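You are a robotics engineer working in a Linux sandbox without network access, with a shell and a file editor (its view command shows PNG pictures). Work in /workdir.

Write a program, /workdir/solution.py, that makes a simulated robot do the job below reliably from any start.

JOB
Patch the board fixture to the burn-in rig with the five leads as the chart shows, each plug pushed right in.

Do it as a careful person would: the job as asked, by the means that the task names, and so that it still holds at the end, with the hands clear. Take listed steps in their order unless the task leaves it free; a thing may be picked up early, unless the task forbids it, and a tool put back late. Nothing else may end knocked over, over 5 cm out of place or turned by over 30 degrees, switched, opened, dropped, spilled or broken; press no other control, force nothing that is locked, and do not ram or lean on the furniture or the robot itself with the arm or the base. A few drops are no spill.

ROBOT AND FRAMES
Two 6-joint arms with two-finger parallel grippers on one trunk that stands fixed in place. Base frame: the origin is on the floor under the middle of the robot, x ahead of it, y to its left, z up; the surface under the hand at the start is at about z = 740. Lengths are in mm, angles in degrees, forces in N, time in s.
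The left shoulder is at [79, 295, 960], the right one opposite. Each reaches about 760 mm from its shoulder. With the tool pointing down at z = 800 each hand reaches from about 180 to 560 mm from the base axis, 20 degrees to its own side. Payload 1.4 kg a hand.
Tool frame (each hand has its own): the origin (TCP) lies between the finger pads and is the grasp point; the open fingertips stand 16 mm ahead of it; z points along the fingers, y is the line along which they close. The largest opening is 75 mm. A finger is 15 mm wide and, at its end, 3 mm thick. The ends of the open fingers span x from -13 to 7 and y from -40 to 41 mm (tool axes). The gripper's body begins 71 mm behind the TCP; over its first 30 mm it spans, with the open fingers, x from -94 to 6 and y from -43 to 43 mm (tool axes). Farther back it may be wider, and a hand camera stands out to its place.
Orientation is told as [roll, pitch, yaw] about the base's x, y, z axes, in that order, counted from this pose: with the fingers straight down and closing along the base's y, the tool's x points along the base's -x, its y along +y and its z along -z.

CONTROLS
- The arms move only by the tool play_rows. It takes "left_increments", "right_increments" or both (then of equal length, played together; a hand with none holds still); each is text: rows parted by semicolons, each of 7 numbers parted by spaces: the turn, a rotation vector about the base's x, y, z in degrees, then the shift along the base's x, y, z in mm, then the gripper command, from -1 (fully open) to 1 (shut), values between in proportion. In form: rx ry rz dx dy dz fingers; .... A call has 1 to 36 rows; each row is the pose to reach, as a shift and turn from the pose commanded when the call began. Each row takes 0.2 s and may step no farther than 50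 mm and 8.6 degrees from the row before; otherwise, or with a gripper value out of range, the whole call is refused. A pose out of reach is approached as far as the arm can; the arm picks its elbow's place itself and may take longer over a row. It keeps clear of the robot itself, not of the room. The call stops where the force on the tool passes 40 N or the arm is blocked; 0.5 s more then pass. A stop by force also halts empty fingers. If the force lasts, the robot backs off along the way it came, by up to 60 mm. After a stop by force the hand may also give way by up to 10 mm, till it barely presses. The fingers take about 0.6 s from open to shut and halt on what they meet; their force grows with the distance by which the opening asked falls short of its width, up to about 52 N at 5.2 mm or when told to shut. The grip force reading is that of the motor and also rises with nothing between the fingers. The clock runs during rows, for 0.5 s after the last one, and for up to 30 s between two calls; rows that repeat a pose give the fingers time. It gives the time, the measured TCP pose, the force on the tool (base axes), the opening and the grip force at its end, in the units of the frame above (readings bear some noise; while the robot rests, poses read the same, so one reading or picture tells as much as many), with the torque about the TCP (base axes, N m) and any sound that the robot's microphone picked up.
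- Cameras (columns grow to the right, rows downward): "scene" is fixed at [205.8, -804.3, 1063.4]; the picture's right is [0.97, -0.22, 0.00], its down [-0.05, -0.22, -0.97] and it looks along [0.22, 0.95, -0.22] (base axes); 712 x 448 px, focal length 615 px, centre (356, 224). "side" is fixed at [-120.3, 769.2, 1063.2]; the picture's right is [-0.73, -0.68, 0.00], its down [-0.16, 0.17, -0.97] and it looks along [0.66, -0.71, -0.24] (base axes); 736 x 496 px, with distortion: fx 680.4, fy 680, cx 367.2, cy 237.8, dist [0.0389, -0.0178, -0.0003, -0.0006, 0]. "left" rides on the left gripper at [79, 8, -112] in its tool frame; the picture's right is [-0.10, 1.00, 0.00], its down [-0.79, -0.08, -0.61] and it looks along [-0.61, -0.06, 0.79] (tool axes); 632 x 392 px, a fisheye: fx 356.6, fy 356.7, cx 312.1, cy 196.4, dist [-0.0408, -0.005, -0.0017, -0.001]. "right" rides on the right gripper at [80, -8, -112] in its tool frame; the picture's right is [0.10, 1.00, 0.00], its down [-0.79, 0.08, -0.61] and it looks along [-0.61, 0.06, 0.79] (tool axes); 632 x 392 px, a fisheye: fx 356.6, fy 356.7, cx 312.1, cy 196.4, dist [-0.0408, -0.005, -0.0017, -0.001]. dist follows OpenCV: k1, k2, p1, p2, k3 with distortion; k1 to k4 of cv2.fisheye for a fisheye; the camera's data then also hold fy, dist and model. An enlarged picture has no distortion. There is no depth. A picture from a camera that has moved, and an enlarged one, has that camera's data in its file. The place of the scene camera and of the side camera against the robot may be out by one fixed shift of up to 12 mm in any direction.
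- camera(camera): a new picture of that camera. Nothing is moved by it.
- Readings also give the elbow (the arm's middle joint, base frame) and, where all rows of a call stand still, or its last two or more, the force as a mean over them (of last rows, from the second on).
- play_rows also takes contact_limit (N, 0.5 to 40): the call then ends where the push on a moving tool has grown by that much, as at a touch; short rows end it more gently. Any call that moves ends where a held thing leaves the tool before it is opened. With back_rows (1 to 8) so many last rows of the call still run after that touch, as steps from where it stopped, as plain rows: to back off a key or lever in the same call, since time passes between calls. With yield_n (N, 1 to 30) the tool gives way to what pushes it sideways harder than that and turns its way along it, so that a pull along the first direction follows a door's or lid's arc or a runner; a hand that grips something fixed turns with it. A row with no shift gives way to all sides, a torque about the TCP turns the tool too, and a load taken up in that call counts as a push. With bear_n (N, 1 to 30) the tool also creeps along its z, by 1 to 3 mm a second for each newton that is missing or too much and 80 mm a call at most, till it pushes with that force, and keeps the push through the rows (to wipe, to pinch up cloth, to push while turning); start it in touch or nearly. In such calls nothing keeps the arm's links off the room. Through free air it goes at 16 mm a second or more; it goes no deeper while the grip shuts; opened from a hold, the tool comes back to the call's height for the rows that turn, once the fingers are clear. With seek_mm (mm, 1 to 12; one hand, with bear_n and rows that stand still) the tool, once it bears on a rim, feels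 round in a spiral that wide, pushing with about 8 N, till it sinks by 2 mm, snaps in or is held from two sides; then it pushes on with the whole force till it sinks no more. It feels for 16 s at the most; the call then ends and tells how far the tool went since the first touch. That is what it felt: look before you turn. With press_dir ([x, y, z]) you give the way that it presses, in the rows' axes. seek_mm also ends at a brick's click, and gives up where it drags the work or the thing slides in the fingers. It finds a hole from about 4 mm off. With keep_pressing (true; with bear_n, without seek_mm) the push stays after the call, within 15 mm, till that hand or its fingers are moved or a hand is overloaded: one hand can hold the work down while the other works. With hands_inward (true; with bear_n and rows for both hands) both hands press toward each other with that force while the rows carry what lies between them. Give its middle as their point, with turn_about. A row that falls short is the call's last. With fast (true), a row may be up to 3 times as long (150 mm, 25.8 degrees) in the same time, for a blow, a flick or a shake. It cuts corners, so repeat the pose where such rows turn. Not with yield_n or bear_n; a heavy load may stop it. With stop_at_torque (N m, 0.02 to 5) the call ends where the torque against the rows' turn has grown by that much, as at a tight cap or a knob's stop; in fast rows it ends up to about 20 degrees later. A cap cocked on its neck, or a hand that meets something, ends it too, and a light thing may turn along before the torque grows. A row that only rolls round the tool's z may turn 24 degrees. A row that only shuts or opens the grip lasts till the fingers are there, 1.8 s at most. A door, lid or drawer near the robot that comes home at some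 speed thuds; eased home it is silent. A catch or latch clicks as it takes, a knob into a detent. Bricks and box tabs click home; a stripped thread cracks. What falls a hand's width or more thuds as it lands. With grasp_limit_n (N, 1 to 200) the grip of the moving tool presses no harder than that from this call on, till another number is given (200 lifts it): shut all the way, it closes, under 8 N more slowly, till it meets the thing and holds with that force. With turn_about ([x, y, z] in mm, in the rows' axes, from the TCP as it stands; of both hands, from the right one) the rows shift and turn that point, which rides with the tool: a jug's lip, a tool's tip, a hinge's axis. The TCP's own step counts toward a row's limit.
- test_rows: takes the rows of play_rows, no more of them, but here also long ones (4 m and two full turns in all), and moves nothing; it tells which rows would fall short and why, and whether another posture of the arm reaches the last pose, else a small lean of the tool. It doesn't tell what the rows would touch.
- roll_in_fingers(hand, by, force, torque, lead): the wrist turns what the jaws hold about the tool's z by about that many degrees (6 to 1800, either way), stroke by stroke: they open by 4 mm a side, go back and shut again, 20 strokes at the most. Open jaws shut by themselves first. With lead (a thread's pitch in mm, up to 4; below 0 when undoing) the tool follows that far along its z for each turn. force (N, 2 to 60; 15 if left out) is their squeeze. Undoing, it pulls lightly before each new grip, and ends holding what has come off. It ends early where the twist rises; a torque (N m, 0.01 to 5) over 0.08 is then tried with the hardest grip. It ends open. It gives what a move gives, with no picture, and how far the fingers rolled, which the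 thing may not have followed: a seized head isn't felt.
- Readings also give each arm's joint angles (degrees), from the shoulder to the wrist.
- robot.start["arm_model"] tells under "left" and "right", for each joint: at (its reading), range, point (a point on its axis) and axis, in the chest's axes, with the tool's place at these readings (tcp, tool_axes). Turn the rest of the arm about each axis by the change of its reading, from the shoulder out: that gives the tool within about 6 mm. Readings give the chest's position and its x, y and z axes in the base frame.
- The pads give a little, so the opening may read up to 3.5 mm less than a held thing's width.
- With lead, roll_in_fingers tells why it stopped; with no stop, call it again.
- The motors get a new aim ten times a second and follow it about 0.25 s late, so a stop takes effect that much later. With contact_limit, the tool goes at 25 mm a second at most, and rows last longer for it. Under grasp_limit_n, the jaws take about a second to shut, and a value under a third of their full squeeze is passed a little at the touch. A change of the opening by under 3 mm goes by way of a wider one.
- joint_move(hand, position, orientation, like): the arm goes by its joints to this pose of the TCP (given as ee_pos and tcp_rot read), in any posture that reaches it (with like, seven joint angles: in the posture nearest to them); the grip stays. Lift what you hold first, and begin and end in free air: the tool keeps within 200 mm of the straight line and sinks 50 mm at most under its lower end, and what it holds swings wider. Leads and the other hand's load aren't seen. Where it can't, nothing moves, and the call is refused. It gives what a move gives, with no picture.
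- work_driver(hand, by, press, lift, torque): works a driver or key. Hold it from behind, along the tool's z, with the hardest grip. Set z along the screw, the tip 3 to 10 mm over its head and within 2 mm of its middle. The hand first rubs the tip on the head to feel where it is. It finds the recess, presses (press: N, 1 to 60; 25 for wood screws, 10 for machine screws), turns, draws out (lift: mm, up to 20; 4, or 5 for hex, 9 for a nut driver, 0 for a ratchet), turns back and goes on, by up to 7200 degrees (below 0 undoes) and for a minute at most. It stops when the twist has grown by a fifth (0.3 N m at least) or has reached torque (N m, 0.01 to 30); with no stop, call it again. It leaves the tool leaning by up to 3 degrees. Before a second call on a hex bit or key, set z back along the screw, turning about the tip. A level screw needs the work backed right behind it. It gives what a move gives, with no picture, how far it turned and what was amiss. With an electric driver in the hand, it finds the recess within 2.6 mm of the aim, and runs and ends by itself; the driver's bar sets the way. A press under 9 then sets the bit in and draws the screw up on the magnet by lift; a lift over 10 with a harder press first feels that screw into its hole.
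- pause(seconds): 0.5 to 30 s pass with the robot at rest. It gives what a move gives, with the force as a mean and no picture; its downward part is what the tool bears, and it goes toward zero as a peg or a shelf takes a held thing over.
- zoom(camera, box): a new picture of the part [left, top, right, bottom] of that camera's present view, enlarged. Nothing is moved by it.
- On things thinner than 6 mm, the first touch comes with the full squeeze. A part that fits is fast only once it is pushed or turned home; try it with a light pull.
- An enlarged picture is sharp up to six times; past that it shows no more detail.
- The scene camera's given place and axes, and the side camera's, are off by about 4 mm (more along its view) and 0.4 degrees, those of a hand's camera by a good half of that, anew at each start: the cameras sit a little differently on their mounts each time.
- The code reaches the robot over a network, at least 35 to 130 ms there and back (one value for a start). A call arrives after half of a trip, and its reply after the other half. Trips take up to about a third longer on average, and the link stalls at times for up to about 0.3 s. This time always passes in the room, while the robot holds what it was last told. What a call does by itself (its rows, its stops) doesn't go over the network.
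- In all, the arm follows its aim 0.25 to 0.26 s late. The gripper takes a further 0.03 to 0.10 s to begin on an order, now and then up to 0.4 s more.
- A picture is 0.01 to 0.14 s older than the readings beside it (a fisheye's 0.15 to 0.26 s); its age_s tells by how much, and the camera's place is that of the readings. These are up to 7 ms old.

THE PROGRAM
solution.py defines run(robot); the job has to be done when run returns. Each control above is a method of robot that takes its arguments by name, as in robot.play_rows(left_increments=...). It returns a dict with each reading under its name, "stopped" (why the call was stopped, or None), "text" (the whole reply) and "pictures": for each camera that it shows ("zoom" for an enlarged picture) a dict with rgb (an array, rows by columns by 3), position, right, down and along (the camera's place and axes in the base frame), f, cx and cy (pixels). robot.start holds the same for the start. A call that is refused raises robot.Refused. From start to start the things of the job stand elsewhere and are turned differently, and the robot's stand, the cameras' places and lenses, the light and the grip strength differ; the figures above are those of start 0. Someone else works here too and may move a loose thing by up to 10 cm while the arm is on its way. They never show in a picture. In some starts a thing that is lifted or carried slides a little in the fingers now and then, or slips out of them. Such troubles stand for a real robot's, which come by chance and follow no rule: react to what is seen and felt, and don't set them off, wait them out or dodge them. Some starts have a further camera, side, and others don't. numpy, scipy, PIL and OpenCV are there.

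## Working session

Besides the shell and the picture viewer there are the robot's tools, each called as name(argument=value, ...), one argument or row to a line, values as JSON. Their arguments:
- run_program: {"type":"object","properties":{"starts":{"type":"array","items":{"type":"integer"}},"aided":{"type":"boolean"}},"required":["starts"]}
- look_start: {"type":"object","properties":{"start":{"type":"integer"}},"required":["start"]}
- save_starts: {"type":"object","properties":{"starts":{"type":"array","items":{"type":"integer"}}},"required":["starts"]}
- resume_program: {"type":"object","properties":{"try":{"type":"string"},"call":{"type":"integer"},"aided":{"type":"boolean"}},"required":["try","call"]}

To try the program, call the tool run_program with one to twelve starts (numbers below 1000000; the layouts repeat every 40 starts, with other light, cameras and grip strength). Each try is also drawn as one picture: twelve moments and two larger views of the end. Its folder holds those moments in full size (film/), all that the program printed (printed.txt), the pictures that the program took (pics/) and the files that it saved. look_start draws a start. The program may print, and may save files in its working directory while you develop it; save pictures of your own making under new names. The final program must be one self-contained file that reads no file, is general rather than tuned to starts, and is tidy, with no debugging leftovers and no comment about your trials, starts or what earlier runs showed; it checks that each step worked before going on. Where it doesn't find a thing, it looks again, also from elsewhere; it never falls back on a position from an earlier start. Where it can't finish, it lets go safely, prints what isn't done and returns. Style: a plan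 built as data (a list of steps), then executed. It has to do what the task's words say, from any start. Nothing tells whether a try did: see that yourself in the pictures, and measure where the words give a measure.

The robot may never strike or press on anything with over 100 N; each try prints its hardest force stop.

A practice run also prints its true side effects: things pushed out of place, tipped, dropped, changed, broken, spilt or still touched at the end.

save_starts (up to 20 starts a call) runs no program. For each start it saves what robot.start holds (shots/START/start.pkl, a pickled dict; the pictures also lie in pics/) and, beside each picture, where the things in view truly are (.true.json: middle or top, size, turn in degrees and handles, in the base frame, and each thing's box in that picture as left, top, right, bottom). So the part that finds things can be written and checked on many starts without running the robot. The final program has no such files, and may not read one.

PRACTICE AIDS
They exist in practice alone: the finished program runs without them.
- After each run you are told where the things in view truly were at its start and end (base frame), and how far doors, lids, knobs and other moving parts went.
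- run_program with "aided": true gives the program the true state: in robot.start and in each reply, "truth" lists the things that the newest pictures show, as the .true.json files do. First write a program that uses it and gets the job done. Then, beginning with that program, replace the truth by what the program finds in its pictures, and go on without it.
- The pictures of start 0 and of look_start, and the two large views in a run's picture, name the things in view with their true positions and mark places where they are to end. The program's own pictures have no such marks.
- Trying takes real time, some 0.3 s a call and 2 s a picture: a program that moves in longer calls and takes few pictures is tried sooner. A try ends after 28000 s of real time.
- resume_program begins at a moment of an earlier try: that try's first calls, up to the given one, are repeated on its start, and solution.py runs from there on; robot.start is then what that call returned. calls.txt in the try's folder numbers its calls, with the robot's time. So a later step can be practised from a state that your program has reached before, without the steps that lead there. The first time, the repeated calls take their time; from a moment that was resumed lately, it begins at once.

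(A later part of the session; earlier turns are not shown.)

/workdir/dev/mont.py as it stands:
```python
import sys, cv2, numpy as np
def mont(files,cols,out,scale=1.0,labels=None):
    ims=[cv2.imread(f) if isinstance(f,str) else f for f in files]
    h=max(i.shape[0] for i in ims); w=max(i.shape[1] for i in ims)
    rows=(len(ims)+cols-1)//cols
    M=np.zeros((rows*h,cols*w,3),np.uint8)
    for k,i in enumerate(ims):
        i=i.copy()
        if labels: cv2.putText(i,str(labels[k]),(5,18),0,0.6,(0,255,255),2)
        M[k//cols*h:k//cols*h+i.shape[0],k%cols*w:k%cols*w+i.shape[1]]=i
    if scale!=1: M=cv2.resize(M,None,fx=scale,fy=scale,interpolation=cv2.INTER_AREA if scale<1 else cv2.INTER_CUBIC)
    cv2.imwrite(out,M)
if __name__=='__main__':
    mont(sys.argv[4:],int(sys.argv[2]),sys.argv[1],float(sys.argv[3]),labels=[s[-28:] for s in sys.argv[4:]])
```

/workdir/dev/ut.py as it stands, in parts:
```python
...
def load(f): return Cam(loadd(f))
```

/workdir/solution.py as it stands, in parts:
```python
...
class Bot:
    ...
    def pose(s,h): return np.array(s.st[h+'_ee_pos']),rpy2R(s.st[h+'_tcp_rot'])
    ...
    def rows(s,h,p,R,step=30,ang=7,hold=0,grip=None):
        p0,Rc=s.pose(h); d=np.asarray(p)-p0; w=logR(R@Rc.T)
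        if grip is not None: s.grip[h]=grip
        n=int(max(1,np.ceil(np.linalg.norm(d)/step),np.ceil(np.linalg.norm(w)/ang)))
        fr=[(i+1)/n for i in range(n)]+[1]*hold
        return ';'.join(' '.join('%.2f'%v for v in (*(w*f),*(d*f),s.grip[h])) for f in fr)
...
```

View /workdir/dev/m1.png

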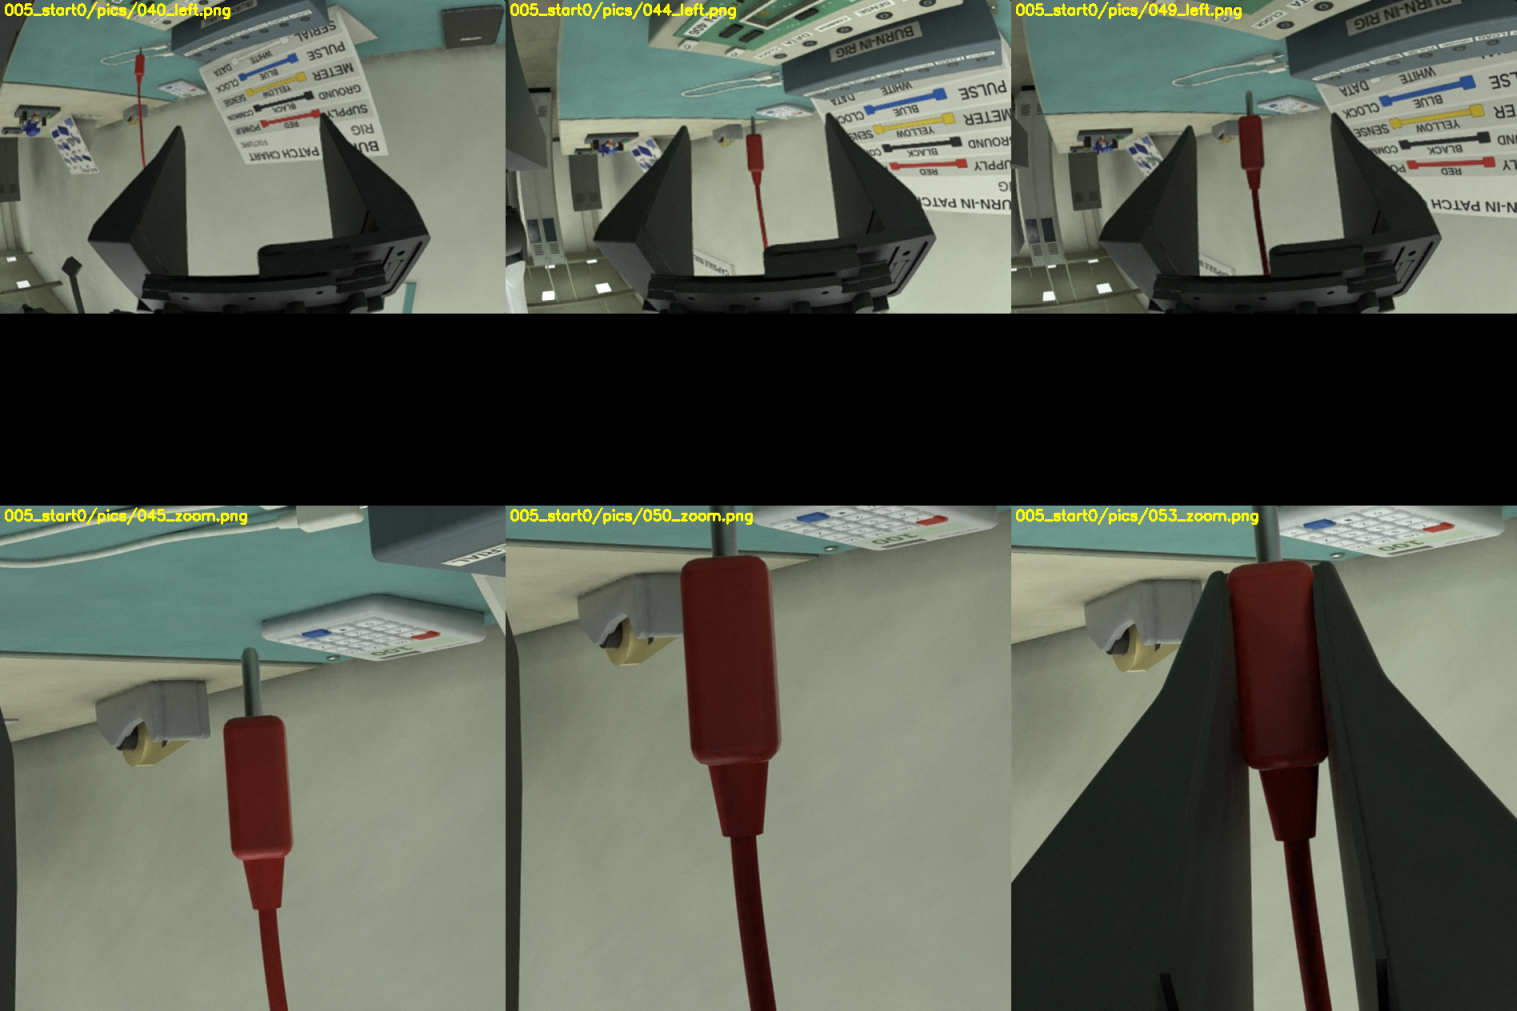

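View /workdir/dev/m2.png

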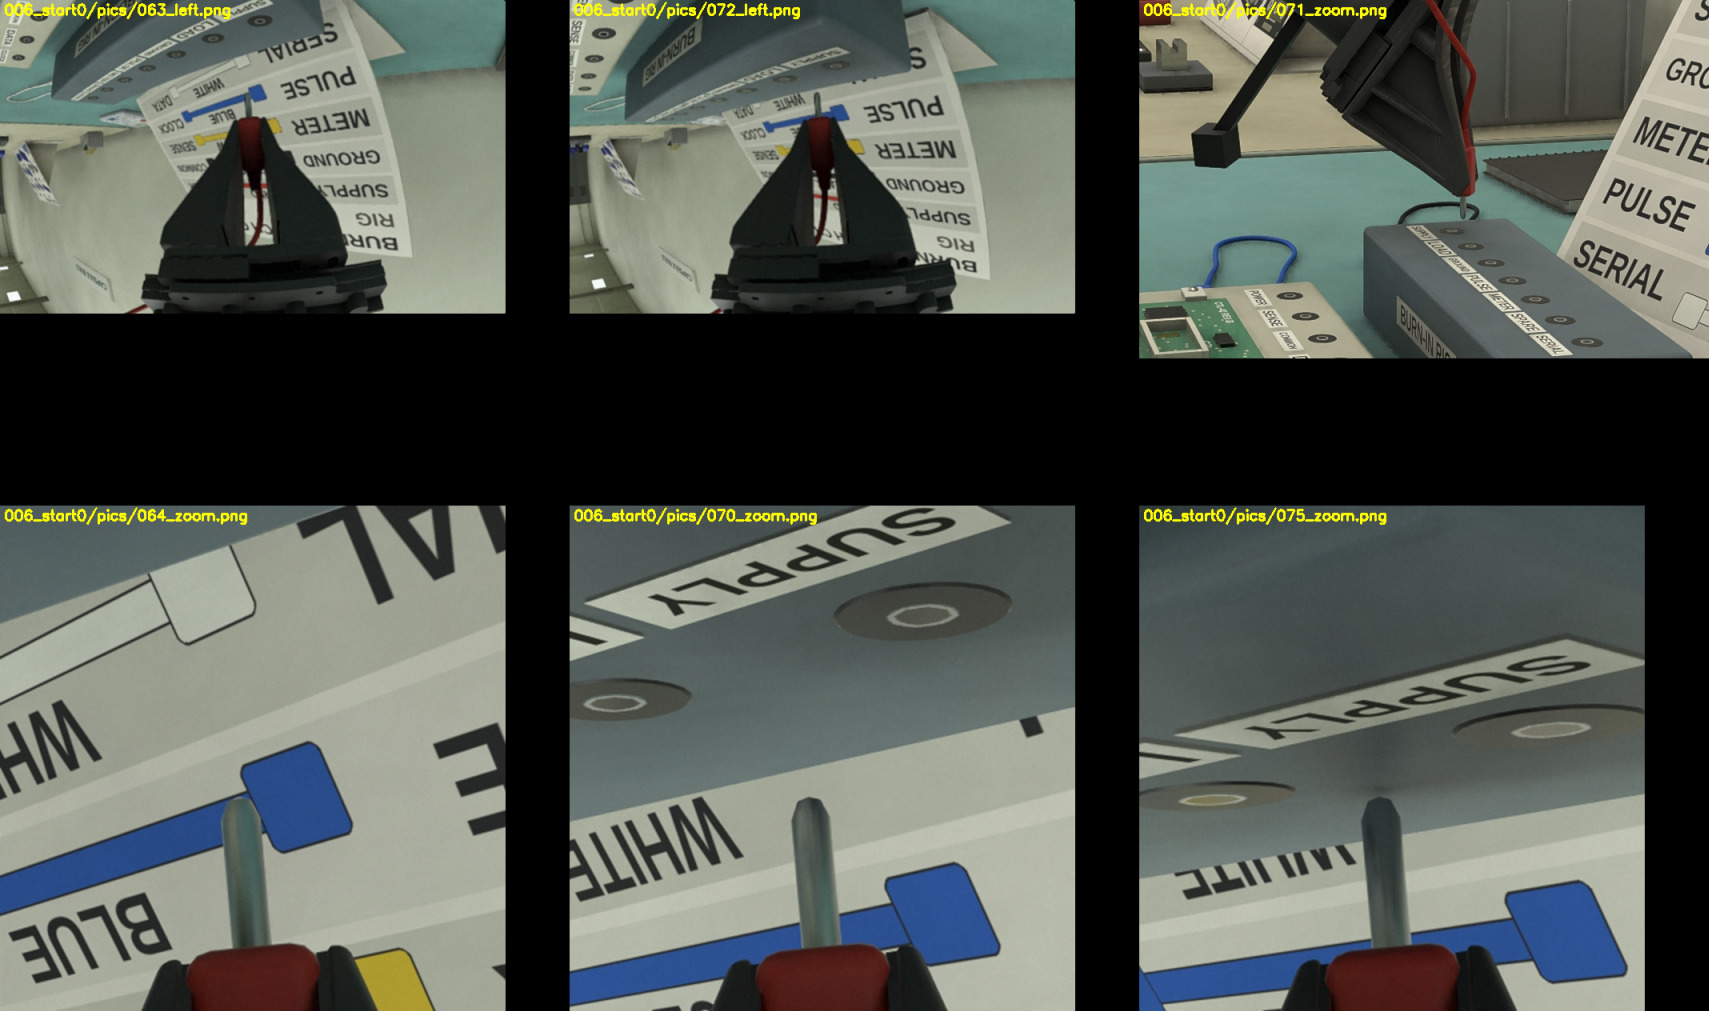

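```bash
cd /workdir; ls shots/0 shots/0/pics; python -c "
import json,pickle
d=json.load(open('shots/0/pics/000_scene.true.json')); print(json.dumps(d)[:1500])
s=pickle.load(open('shots/0/start.pkl','rb')); print(s.keys()); print(s['arm_model']['left']); print({k:v for k,v in s['pictures']['left'].items() if k!='rgb'}); print(s['text'][:1500])
"; cat runs/006_start0/printed.txt | cut -c1-400 | tail -22
```

```text
shots/0:
pics
start.pkl

shots/0/pics:
000_left.json
000_left.png
000_left.true.json
000_right.json
000_right.png
000_right.true.json
000_scene.json
000_scene.png
000_scene.true.json
000_side.json
000_side.png
000_side.true.json
{"time_s": 0.0, "things": [{"name": "red lead", "centre": [262.0, -232.0, 743.0], "corners": [[251.0, -294.0, 742.0], [317.0, -173.0, 746.0], [277.0, -154.0, 746.0], [220.0, -279.0, 742.0]], "top_z": 746.0, "box": [246, 359, 331, 436]}, {"name": "red plug", "centre": [327.0, -152.0, 746.0], "size": [12.0, 12.0, 52.0], "yaw": -66.0, "tilt": 90, "foot_top_z": [740.0, 752.0], "box": [327, 345, 343, 366]}, {"name": "red plug", "centre": [288.0, -132.0, 746.0], "size": [12.0, 12.0, 52.0], "yaw": -58.0, "tilt": 90, "foot_top_z": [740.0, 752.0], "box": [291, 342, 308, 363]}, {"name": "black lead", "centre": [560.0, 399.0, 743.0], "corners": [[547.0, 320.0, 746.0], [601.0, 452.0, 742.0], [571.0, 459.0, 742.0], [507.0, 339.0, 746.0]], "top_z": 746.0, "box": [381, 227, 409, 235]}, {"name": "black plug", "centre": [537.0, 298.0, 746.0], "size": [12.0, 12.0, 52.0], "yaw": -119.0, "tilt": 90, "foot_top_z": [740.0, 752.0]}, {"name": "black plug", "centre": [497.0, 317.0, 746.0], "size": [12.0, 12.0, 52.0], "yaw": -109.0, "tilt": 90, "foot_top_z": [740.0, 752.0]}, {"name": "yellow lead", "centre": [214.0, 323.0, 743.0], "corners": [[228.0, 244.0, 746.0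], [268.0, 263.0, 746.0], [207.0, 383.0, 742.0], [172.0, 366.0, 742.0]], "top_z": 746.0, "box": [203, 247, 257, 265]}, {"name": "yellow plug", "centre": [278.0, 242.0, 746.0], "size": [12.0, 12.0, 52.0], "yaw": -52.0, "tilt": 90, "foot_top_z": [740.0, 752.0], "box": [256, 259, 266, 268]}, {"name": "yellow plug", "centre": [238.0, 222.0, 746.0]
dict_keys(['stopped', 'text', 'clock', 'left_ee_pos', 'left_tcp_rot', 'left_ft_force', 'left_wrist_torque', 'left_width', 'left_grasp_force', 'left_joint angles', 'left_elbow', 'right_ee_pos', 'right_tcp_rot', 'right_ft_force', 'right_wrist_torque', 'right_width', 'right_grasp_force', 'right_joint angles', 'right_elbow', 'chest position', 'chest axes', 'pictures', 'arm_model'])
{'at': [13.39, 9.35, 0.0, 95.14, 75.4, 90.15, 13.15], 'range': [[-148.0, 173.0], [-88.0, 118.0], [0.0, 0.0], [2.0, 175.0], [-88.0, 88.0], [2.0, 178.0], [-118.0, 118.0]], 'point': [[60.0, 300.0, -40.9], [79.5, 295.3, 0.0], [79.5, 295.3, 0.0], [121.2, 285.4, 260.5], [366.5, 227.0, 257.3], [405.1, 217.8, 183.4], [366.8, 227.1, 148.0]], 'axis': [[0.0, 0.0, -1.0], [0.2316, 0.9728, 0.0], [0.0, 0.0, 0.0], [0.2316, 0.9728, 0.0], [0.2316, 0.9728, 0.0], [0.9728, -0.2316, 0.0021], [-0.0026, -0.0021, 1.0]], 'slides': [False, False, False, False, False, False, False], 'tcp': [323.1, 227.5, 16.9], 'tool_axes': [[-1.0, 0.0042, -0.0026], [0.0042, 1.0, 0.0021], [0.0026, 0.0021, -1.0]]}
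{'position': array([ 243.3,  235.6, 1088.5]), 'right': array([0.1011, 0.9949, 0.0036]), 'down': array([ 0.785, -0.082,  0.614]), 'along': array([ 0.6112, -0.0592, -0.7893]), 'f': 356.6, 'cx': 312.1, 'cy': 196.4, 'fy': 356.7, 'dist': array([-0.0408, -0.005 , -0.0017, -0.001 ]), 'model': 'fisheye', 'age_s': 0.195}
clock: 0.0
left_ee_pos: [322.9, 227.6, 976.8]
left_tcp_rot: [0.1, -0.2, -0.2]
left_ft_force: [-0.3, 0.6, -0.1]
left_wrist_torque: [0.0, 0.03, 0.02]
left_width: 74.9
left_grasp_force: 0.0
left_joint angles: [13.4, 9.3, 0.0, 95.1, 75.4, 90.2, 13.2]
left_elbow: [120.8, 285.2, 1220.1]
right_ee_pos: [270.4, -35.5, 998.5]
right_tcp_rot: [0.0, -0.4, 0.9]
right_ft_force: [-0.6, 0.1, 0.4]
right_wrist_torque: [0.02, 0.0, 0.0]
right_width: 74.9
right_grasp_force: 0.0
right_joint angles: [46.3, 21.3, 0.0, 74.8, 83.5, 90.3, 45.5]
right_elbow: [140.0, -216.4, 1206.0]
chest position: [-0.2, -0.1, 959.9]
chest axes: [[1.0, 0.0, 0.0], [0.0, 1.0, 0.0], [0.0, 0.0, 1.0]]
left_tcp_rot: [18.2, -71.7, -52.4]
left_ft_force: [2.6, -1.9, 6.2]
left_mean force: [-2.16, -1.33, 7.82]
left_wrist_torque: [-0.04, -0.13, 0.03]
left_width: 10.9
left_grasp_force: 51.7
left_joint angles: [12.6, 36.4, 0.0, 135.4, -63.3, 70.2, -12.3]
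left_elbow: [232.1, 262.0, 1173.0]
right_ee_pos: [378.7, -24.5, 1071.6]
right_tcp_rot: [3.1, -69.4, 42.1]
right_ft_force: [0.3, 1.1, -1.5]
right_mean force: [1.04, 1.32, -1.28]
right_wrist_torque: [0.06, -0.03, 0.01]
right_width: 10.9
right_grasp_force: 52.3
right_joint angles: [38.4, -12.8, 0.0, 121.2, 2.3, 83.3, -1.3]
right_elbow: [30.2, -324.0, 1217.0]
left joints allow a turn about the tool's z of: [110.0, -130.0]
the left tool went since the first touch: [1.5, -0.1, -2.9]
chest position: [-0.3, -0.1, 959.9]
chest axes: [[1.0, 0.0, 0.0001], [0.0, 1.0, 0.0001], [-0.0001, -0.0001, 1.0]]
tip [ 24.3 -29.3  -1. ] 19
```

```bash
cd /workdir; df -h . | tail -1; for f in runs/010_start0/pics/004_zoom.json runs/010_start0/pics/016_zoom.json runs/006_start0/pics/070_zoom.json runs/006_start0/pics/072_left.json; do python -c "
import json,sys; d=json.load(open('$f')); print(d)"; done; python dev/mont.py dev/m1.png 3 0.8 runs/010_start0/pics/{015_left,016_zoom,013_zoom,000_left,000_right,012_left}.png
```

```text
/dev/vda        252G  1.6G   80G   2% /
{'position': [387.3, 96.3, 1005.1], 'right': [0.2679, 0.9635, -0.0052], 'down': [0.6977, -0.1902, 0.6906], 'along': [0.6644, -0.1886, -0.7232], 'f': 791.6, 'cx': 561.5, 'cy': 677.6, 'age_s': 0.21}
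{'position': [205.5, 131.7, 1082.9], 'right': [0.2607, 0.965, 0.0295], 'down': [0.4611, -0.1512, 0.8744], 'along': [0.8482, -0.2144, -0.4843], 'f': 658.9, 'cx': 321.3, 'cy': 581.2, 'age_s': 0.205}
{'position': [389.3, 251.8, 837.0], 'right': [0.5838, 0.8088, 0.0716], 'down': [-0.0837, -0.0278, 0.9961], 'along': [0.8077, -0.5874, 0.0515], 'f': 2065.1, 'cx': 316.8, 'cy': 843.1, 'age_s': 0.196}
{'position': [389.3, 251.8, 836.9], 'right': [0.5836, 0.8089, 0.0714], 'down': [-0.0833, -0.0279, 0.9962], 'along': [0.8078, -0.5873, 0.0511], 'f': 356.6, 'cx': 312.1, 'cy': 196.4, 'fy': 356.7, 'dist': [-0.0408, -0.005, -0.0017, -0.001], 'model': 'fisheye', 'age_s': 0.206}
```

View /workdir/dev/m1.png

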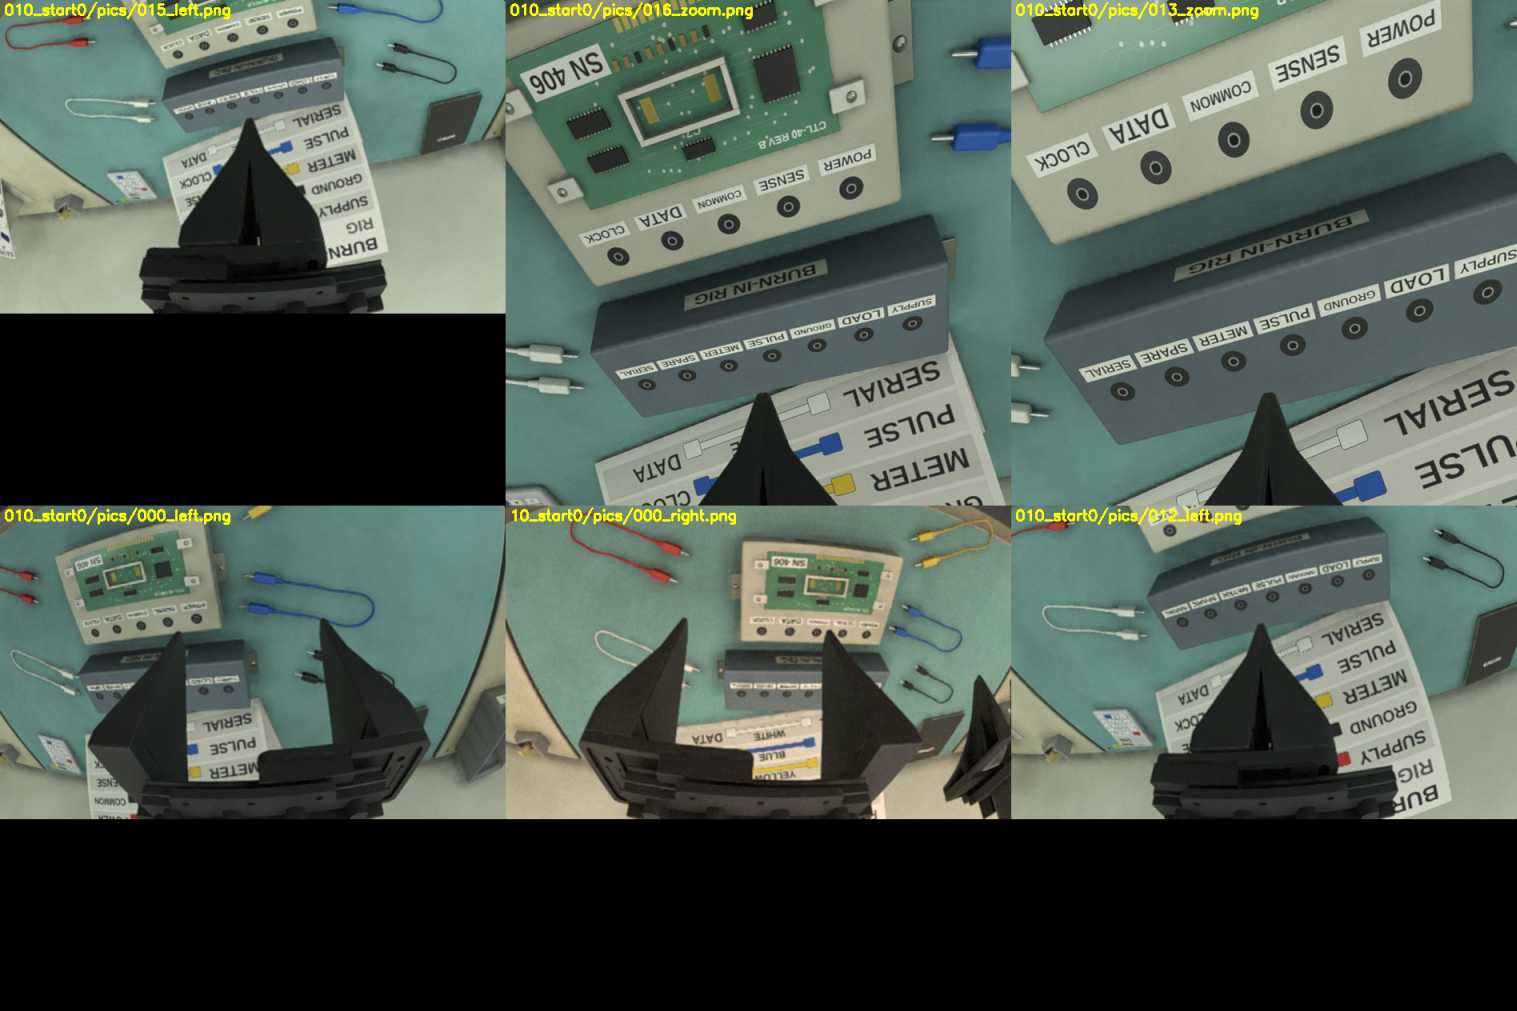

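```bash
mkdir -p /workdir/src; cd /workdir/src
cat > a_geom.py <<'EOF'
import itertools

import cv2
import numpy as np
from scipy import ndimage
from scipy.optimize import least_squares
from scipy.spatial.transform import Rotation

HANDS = ("left", "right")
UP = np.array([0.0, 0.0, 1.0])
TOOL_DOWN = np.diag([-1.0, 1.0, -1.0])


class Trouble(Exception):
    """A step did not work out."""


# ---------------------------------------------------------------- geometry

def rot(vector):
    """Matrix of a rotation vector in degrees."""
    return cv2.Rodrigues(np.radians(np.asarray(vector, float)))[0]


def unrot(matrix):
    return Rotation.from_matrix(matrix).as_rotvec(degrees=True)


def unit(vector):
    vector = np.asarray(vector, float)
    return vector / np.maximum(np.linalg.norm(vector, axis=-1, keepdims=True), 1e-9)


def norm(vector):
    return float(np.linalg.norm(vector))


def wrap(angle):
    return (angle + 180.0) % 360.0 - 180.0


def heading(vector):
    return float(np.degrees(np.arctan2(vector[1], vector[0])))


def level(yaw):
    return rot([0, 0, yaw])[:, 0]


def slanted(yaw, slant):
    """Tool axes with the fingers raised by slant from straight down toward yaw."""
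    return rot([0, 0, yaw]) @ rot([0, -slant, 0]) @ TOOL_DOWN


class Pose:
    """A frame: its origin p and its axes R (as columns) in the parent frame."""

    def __init__(self, p, R):
        self.p, self.R = np.array(p, float), np.array(R, float)

    def __matmul__(self, other):
        return Pose(self.p + self.R @ other.p, self.R @ other.R)

    def inverse(self):
        return Pose(-self.R.T @ self.p, self.R.T)

    def out(self, points):
        return np.asarray(points, float) @ self.R.T + self.p

    def into(self, points):
        return (np.asarray(points, float) - self.p) @ self.R

    def moved(self, shift, turn=(0, 0, 0)):
        return Pose(self.p + shift, rot(turn) @ self.R)

    def toward(self, other, share):
        return self.moved(share * (other.p - self.p), share * unrot(other.R @ self.R.T))


class View:
    """A picture with its lens and the camera's pose."""

    def __init__(self, picture):
        axes = np.array([picture["right"], picture["down"], picture["along"]], float).T
        self.told = self.pose = Pose(picture["position"], Rotation.from_matrix(axes).as_matrix())
        self.focal = np.array([picture["f"], picture.get("fy", picture["f"])], float)
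        self.centre = np.array([picture["cx"], picture["cy"]], float)
        self.dist = np.array(picture["dist"], float) if picture.get("model") == "fisheye" else None
        self.rgb = np.ascontiguousarray(picture["rgb"])
        self.size = np.array(self.rgb.shape[1::-1])

    def _bend(self, angle):
        return 1 + sum(k * angle ** (2 * i + 2) for i, k in enumerate(self.dist))

    def pixels(self, local):
        """Pixels of points given in the camera's frame."""
        flat, depth = local[..., :2], local[..., 2:]
        if self.dist is None:
            return flat / np.maximum(depth, 1e-3) * self.focal + self.centre
        radius = np.maximum(np.linalg.norm(flat, axis=-1, keepdims=True), 1e-9)
        angle = np.minimum(np.arctan2(radius, depth), 1.5)
        return flat / radius * angle * self._bend(angle) * self.focal + self.centre

    def project(self, points):
        return self.pixels(self.pose.into(points))

    def rays(self, pixels):
        """Unit directions of pixels in the camera's frame."""
        flat = (np.asarray(pixels, float) - self.centre) / self.focal
        if self.dist is None:
            return unit(np.concatenate([flat, np.ones_like(flat[..., :1])], -1))
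        angle = radius = np.linalg.norm(flat, axis=-1, keepdims=True)
        for _ in range(6):
            angle = radius / self._bend(angle)
        return np.concatenate([unit(flat) * np.sin(angle), np.cos(angle)], -1)

    def on_height(self, pixels, z):
        ray = self.rays(pixels) @ self.pose.R.T
        return self.pose.p + ray * (z - self.pose.p[2]) / np.minimum(ray[..., 2:], -1e-3)

    def inside(self, pixels, margin=2):
        return ((pixels > margin) & (pixels < self.size - margin)).all(-1)

    def smooth(self, sigma):
        return cv2.GaussianBlur(self.rgb.astype(np.float32), (0, 0), sigma)


def sample(image, pixels):
    """Values of an image at fractional pixels."""
    pixels = np.asarray(pixels, np.float32) - 0.5
    grid = pixels.reshape(-1, pixels.shape[-2], 2)
    values = cv2.remap(image, grid, None, cv2.INTER_LINEAR, borderMode=cv2.BORDER_REPLICATE)
    return values.reshape(pixels.shape[:-1] + image.shape[2:])


EOF
cat > b_arm.py <<'EOF'
# ---------------------------------------------------------------- arms

class Arm:
    """Kinematics of one arm, its last readings and the pose it was last told."""

    REAL_JOINTS = [0, 1, 3, 4, 5, 6]

    def __init__(self, start, name):
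        model = start["arm_model"][name]
        chest = Pose(start["chest position"], np.array(start["chest axes"]).T)
        self.name, self.side = name, 1 if name == "left" else -1
        self.zero = np.array(model["at"])[self.REAL_JOINTS]
        self.limits = np.array(model["range"])[self.REAL_JOINTS]
        self.points = chest.out(model["point"])[self.REAL_JOINTS]
        self.axes = unit(np.array(model["axis"])[self.REAL_JOINTS] @ chest.R.T)
        tool_axes = Rotation.from_matrix(np.array(model["tool_axes"]).T).as_matrix()
        self.home = chest @ Pose(model["tcp"], tool_axes)
        self.read(start)
        self.aim, self.grip = self.solve(self.told, self.joints)[0], -1.0
        self.fisheye = View(start["pictures"][name])
        self.mount = self.told.inverse() @ self.fisheye.told

    def read(self, reply):
        turn = Rotation.from_euler("xyz", reply[self.name + "_tcp_rot"], degrees=True)
        self.told = Pose(reply[self.name + "_ee_pos"], turn.as_matrix() @ TOOL_DOWN)
        self.joints = np.array(reply[self.name + "_joint angles"])[self.REAL_JOINTS]
        self.width = reply[self.name + "_width"]
        self.force = np.array(reply.get(self.name + "_mean force", reply[self.name + "_ft_force"]))

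    def chain(self, joints):
        """The tool's pose, and a point and the axis of each joint."""
        R, t, points, axes = np.eye(3), np.zeros(3), [], []
        for point, axis, angle in zip(self.points, self.axes, joints - self.zero):
            points.append(R @ point + t)
            axes.append(R @ axis)
            R = R @ rot(axis * angle)
            t = points[-1] - R @ point
        return Pose(t, R) @ self.home, np.array(points), np.array(axes)

    def tool(self, joints):
        return self.chain(joints)[0]

    def solve(self, pose, joints=None):
        """Joint angles for a pose and the room left to the nearest limit (below 0: no reach)."""
        if joints is None:
            joints = np.array([-heading(pose.p - self.points[0]), 20, 100, 0, 90, 0])
        joints = np.array(joints, float)
        for _ in range(40):
            tool, points, axes = self.chain(joints)
            miss = np.r_[pose.p - tool.p, 200 * np.radians(unrot(pose.R @ tool.R.T))]
            if norm(miss) < 0.03:
                return joints, min((joints - self.limits[:, 0]).min(),
                                   (self.limits[:, 1] - joints).min())
            jac = np.c_[np.cross(axes, tool.p - points), 200 * axes].T
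            step = np.degrees(np.linalg.solve(jac.T @ jac + 30 * np.eye(6), jac.T @ miss))
            joints += step * min(1, 25 / max(np.abs(step).max(), 1e-9))
        return joints, -norm(miss)


EOF
cat > /workdir/dev/mot0.py <<'EOF'
import pickle
np.set_printoptions(precision=1,suppress=True,linewidth=200)
SHAKE = np.array([0.45, 0.75, -0.95, 1.1, -0.85, 0.7])
class Body:
    def __init__(s, robot, start=None):
        s.robot=robot; s.arms={h:Arm(start or robot.start,h) for h in HANDS}; s.left,s.right=s.arms['left'],s.arms['right']
        s.log=[]; s.npic=0; s.reply=robot.start
    def play(s, paths, **options):
        """paths: {arm: [joints,...]}"""
        count=max(len(p) for p in paths.values())
        paths={a:[a.aim]+list(p)+[p[-1]]*(count-len(p)) for a,p in paths.items()}
        fine={a:[] for a in paths}
        for i in range(count):
            n=1
            for a,p in paths.items():
                t0,t1=a.tool(p[i]),a.tool(p[i+1])
                n=max(n,int(np.ceil(max(norm(t1.p-t0.p)/44,norm(unrot(t1.R@t0.R.T))/7.5,np.abs(p[i+1]-p[i]).max()/7))))
            for a,p in paths.items(): fine[a]+=[p[i]+(p[i+1]-p[i])*(k+1)/n for k in range(n)]
        total=len(next(iter(fine.values())))
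        for k in range(0,total,36):
            args={}
            for a,p in fine.items():
                base=a.tool(a.aim); rows=[]
                for q in p[k:k+36]:
                    t=a.tool(q); rows.append(' '.join('%.3f'%v for v in (*unrot(t.R@base.R.T),*(t.p-base.p),a.grip)))
                args[a.name+'_increments']=';'.join(rows); a.aim=q
            r=s.robot.play_rows(**args,**options); s.reply=r
            for a in s.arms.values(): a.read(r)
            s.log.append(('move',{h:a.aim.copy() for h,a in s.arms.items()},{k:v for k,v in r.items() if k not in('pictures','text')}))
            if r['stopped'] or 'reach' in r['text']:
                print('STOP',r['stopped'],[k for k in r if 'reach' in k])
                for a in fine: a.aim=a.solve(a.told,a.joints)[0]
                return r['stopped'] or 'reach'
    def shake(s,q): return [q+SHAKE*a*(-1)**i for i,a in enumerate(np.linspace(1.5,0.6,6)) for _ in (0,1)]+[q]
    def line(s,a,pose,step=30,ang=7):
        t=a.tool(a.aim); n=int(np.ceil(max(norm(pose.p-t.p)/step,norm(unrot(pose.R@t.R.T))/ang,1e-3))); q=a.aim; out=[]
        for k in range(n):
            q,room=a.solve(t.toward(pose,(k+1)/n),q); out.append(q)
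            if room<0: print('no room',a.name,room,q)
        return out
    def go(s,a,pose,settle=False,step=30,hold=0,**kw):
        p=s.line(a,pose,step); return s.play({a:p+(s.shake(p[-1]) if settle else [])+[p[-1]]*hold},**kw)
    def pic(s,cam,box=None,tag=None):
        r=s.robot.camera(camera=cam) if box is None else s.robot.zoom(camera=cam,box=[int(round(v)) for v in box])
        d=r['pictures'][cam if box is None else 'zoom']; s.truth=r.get('truth')
        s.log.append(('pic',s.npic,cam,tag,{h:(a.joints.copy(),a.told.p,a.told.R,a.width,a.aim.copy()) for h,a in s.arms.items()},r.get('truth'))); s.npic+=1
        return View(d)
    def zoom_on(s,a,points,tag=None,pad=0):
        uv=a.fisheye.pixels((a.told@a.mount).into(points)); lo=np.maximum(uv.min(0)-pad,0); hi=np.minimum(uv.max(0)+pad,a.fisheye.size)
        return s.pic(a.name,[*lo,*hi],tag)
    def save(s):
        st={k:v for k,v in s.robot.start.items()}
        pickle.dump((st,s.log),open('log.pkl','wb'))
EOF
cat > /workdir/dev/e6.py <<'EOF'
def run(robot):
    b=Body(robot); rng=np.random.default_rng(int(abs(robot.start['left_ee_pos'][0])*10))
    C=np.array([453,68,783.]); box=C+[[x,y,0] for x in(-90,80) for y in(-150,150)]
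    for a in (b.left,b.right): a.grip=1
    park={a:a.solve(Pose([220,a.side*400,1000],slanted(0,10)))[0] for a in (b.left,b.right)}
    b.play({a:[park[a]] for a in park})
    for a in (b.left,b.right):
        n=0
        while n<24:
            R=rot([0,0,-a.side*rng.uniform(-25,65)])@rot([0,-rng.uniform(-15,50),0])@rot([rng.uniform(-25,25),0,0])@TOOL_DOWN
            d=a.fisheye.rays([rng.uniform(150,480),rng.uniform(55,85)])*rng.uniform(280,430)
            T=Pose(C-R@a.mount.out(d),R); q,room=a.solve(T)
            uv=a.fisheye.pixels((T@a.mount).into(C+[[-50,-80,-12],[-50,80,-12],[50,-108,12],[50,108,12]]))
            if room<5 or T.p[2]<900 or T.p[0]>540 or T.p[0]<200 or a.side*T.p[1]<-150 or uv[:,1].min()<10 or (T@a.mount).p[2]<930: continue
            if min(a.tool(a.aim+(q-a.aim)*f).p[2] for f in np.linspace(0,1,8))<880: continue
            n+=1
            b.play({a:[q]+b.shake(q)+[q]}); b.zoom_on(a,box,pad=25,tag='cal')
        b.play({a:[park[a]]})
    b.save()
EOF
cd /workdir; cat src/a_geom.py src/b_arm.py dev/mot0.py dev/e6.py > solution.py; python -c "import solution"
```

```text
(no output)
```

run_program(
  starts=[0,40,80],
)

```text
start 0: the program crashed; ended at 126 s after 50 calls; force stops 0; side effects: none; picture: runs/011_start0/film.png
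truly, at the start (base frame, mm): red lead middle [262.0, -232.0, 743.0]; red plug middle [327.0, -152.0, 746.0], turned -66.0 degrees; red plug middle [288.0, -132.0, 746.0], turned -58.0 degrees; black lead middle [560.0, 399.0, 743.0]; black plug middle [537.0, 298.0, 746.0], turned -119.0 degrees; black plug middle [497.0, 317.0, 746.0], turned -109.0 degrees; yellow lead middle [214.0, 323.0, 743.0]; yellow plug middle [278.0, 242.0, 746.0], turned -52.0 degrees; yellow plug middle [238.0, 222.0, 746.0], turned -113.0 degrees; blue lead middle [415.0, 331.0, 743.0]; blue plug middle [410.0, 228.0, 746.0], turned -99.0 degrees; blue plug middle [367.0, 239.0, 746.0], turned -132.0 degrees; white lead middle [466.0, -233.0, 743.0]; white plug middle [530.0, -151.0, 746.0], turned -85.0 degrees; white plug middle [491.0, -132.0, 746.0], turned -81.0 degrees
truly, at the end (base frame, mm): red lead middle [262.0, -232.0, 743.0]; red plug middle [327.0, -152.0, 746.0], turned -66.0 degrees; red plug middle [288.0, -132.0, 746.0], turned -58.0 degrees; black lead middle [560.0, 399.0, 743.0]; black plug middle [537.0, 298.0, 746.0], turned -119.0 degrees; black plug middle [497.0, 317.0, 746.0], turned -109.0 degrees; yellow lead middle [214.0, 323.0, 743.0]; yellow plug middle [278.0, 242.0, 746.0], turned -52.0 degrees; yellow plug middle [238.0, 222.0, 746.0], turned -113.0 degrees; blue lead middle [415.0, 331.0, 743.0]; blue plug middle [410.0, 228.0, 746.0], turned -99.0 degrees; blue plug middle [367.0, 239.0, 746.0], turned -132.0 degrees; white lead middle [466.0, -233.0, 743.0]; white plug middle [530.0, -151.0, 746.0], turned -85.0 degrees; white plug middle [491.0, -132.0, 746.0], turned -81.0 degrees; patch chart middle [714.0, 32.0, 873.0], turned -77.0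 degrees
Traceback (most recent call last):
  File "solution.py", line 265, in run
    b.play({a:[park[a]]})
    ~~~~~~^^^^^^^^^^^^^^^
  File "solution.py", line 221, in play
    r=s.robot.play_rows(**args,**options); s.reply=r
Refused: row 1 steps farther than a row can; nothing moved

start 40: the program ran to its end; ended at 269 s after 99 calls; force stops 0; side effects: none; picture: runs/011_start40/film.png
truly, at the start (base frame, mm): red lead middle [262.0, -233.0, 743.0]; red plug middle [327.0, -152.0, 746.0], turned -66.0 degrees; red plug middle [288.0, -132.0, 746.0], turned -58.0 degrees; black lead middle [560.0, 399.0, 743.0]; black plug middle [537.0, 298.0, 746.0], turned -119.0 degrees; black plug middle [497.0, 317.0, 746.0], turned -109.0 degrees; yellow lead middle [214.0, 323.0, 743.0]; yellow plug middle [278.0, 241.0, 746.0], turned -52.0 degrees; yellow plug middle [238.0, 222.0, 746.0], turned -113.0 degrees; blue lead middle [416.0, 331.0, 743.0]; blue plug middle [410.0, 227.0, 746.0], turned -99.0 degrees; blue plug middle [367.0, 239.0, 746.0], turned -132.0 degrees; white lead middle [466.0, -233.0, 743.0]; white plug middle [530.0, -152.0, 746.0], turned -85.0 degrees; white plug middle [491.0, -132.0, 746.0], turned -81.0 degrees
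truly, at the end (base frame, mm): red lead middle [262.0, -233.0, 743.0]; red plug middle [327.0, -152.0, 746.0], turned -66.0 degrees; red plug middle [288.0, -132.0, 746.0], turned -58.0 degrees; black lead middle [560.0, 399.0, 743.0]; black plug middle [537.0, 298.0, 746.0], turned -119.0 degrees; black plug middle [497.0, 317.0, 746.0], turned -109.0 degrees; yellow lead middle [214.0, 323.0, 743.0]; yellow plug middle [278.0, 241.0, 746.0], turned -52.0 degrees; yellow plug middle [238.0, 222.0, 746.0], turned -113.0 degrees; blue lead middle [416.0, 331.0, 743.0]; blue plug middle [410.0, 227.0, 746.0], turned -99.0 degrees; blue plug middle [367.0, 239.0, 746.0], turned -132.0 degrees; white lead middle [466.0, -233.0, 743.0]; white plug middle [530.0, -152.0, 746.0], turned -85.0 degrees; white plug middle [491.0, -132.0, 746.0], turned -81.0 degrees

start 80: the program ran to its end; ended at 249 s after 99 calls; force stops 0; side effects: none; picture: runs/011_start80/film.png
truly, at the start (base frame, mm): red lead middle [262.0, -233.0, 743.0]; red plug middle [327.0, -152.0, 746.0], turned -66.0 degrees; red plug middle [288.0, -132.0, 746.0], turned -58.0 degrees; black lead middle [560.0, 399.0, 743.0]; black plug middle [537.0, 298.0, 746.0], turned -119.0 degrees; black plug middle [497.0, 317.0, 746.0], turned -109.0 degrees; yellow lead middle [214.0, 323.0, 743.0]; yellow plug middle [278.0, 241.0, 746.0], turned -52.0 degrees; yellow plug middle [238.0, 222.0, 746.0], turned -113.0 degrees; blue lead middle [416.0, 331.0, 743.0]; blue plug middle [410.0, 227.0, 746.0], turned -99.0 degrees; blue plug middle [367.0, 239.0, 746.0], turned -132.0 degrees; white lead middle [466.0, -233.0, 743.0]; white plug middle [530.0, -152.0, 746.0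], turned -85.0 degrees; white plug middle [491.0, -132.0, 746.0], turned -81.0 degrees
truly, at the end (base frame, mm): red lead middle [262.0, -233.0, 743.0]; red plug middle [327.0, -152.0, 746.0], turned -66.0 degrees; red plug middle [288.0, -132.0, 746.0], turned -58.0 degrees; black lead middle [560.0, 399.0, 743.0]; black plug middle [537.0, 298.0, 746.0], turned -119.0 degrees; black plug middle [497.0, 317.0, 746.0], turned -109.0 degrees; yellow lead middle [214.0, 323.0, 743.0]; yellow plug middle [278.0, 241.0, 746.0], turned -52.0 degrees; yellow plug middle [238.0, 222.0, 746.0], turned -113.0 degrees; blue lead middle [416.0, 331.0, 743.0]; blue plug middle [410.0, 227.0, 746.0], turned -99.0 degrees; blue plug middle [367.0, 239.0, 746.0], turned -132.0 degrees; white lead middle [466.0, -233.0, 743.0]; white plug middle [530.0, -152.0, 746.0], turned -85.0 degrees; white plug middle [491.0, -132.0, 746.0], turned -81.0 degrees
```

```bash
cd /workdir; python dev/mont.py dev/m1.png 6 0.42 $(ls runs/011_start40/pics/*zoom.png | awk 'NR%4==0') $(ls runs/011_start80/pics/*zoom.png | awk 'NR%4==0'); head -c 600 runs/011_start40/printed.txt
```

```text
(no output)
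```

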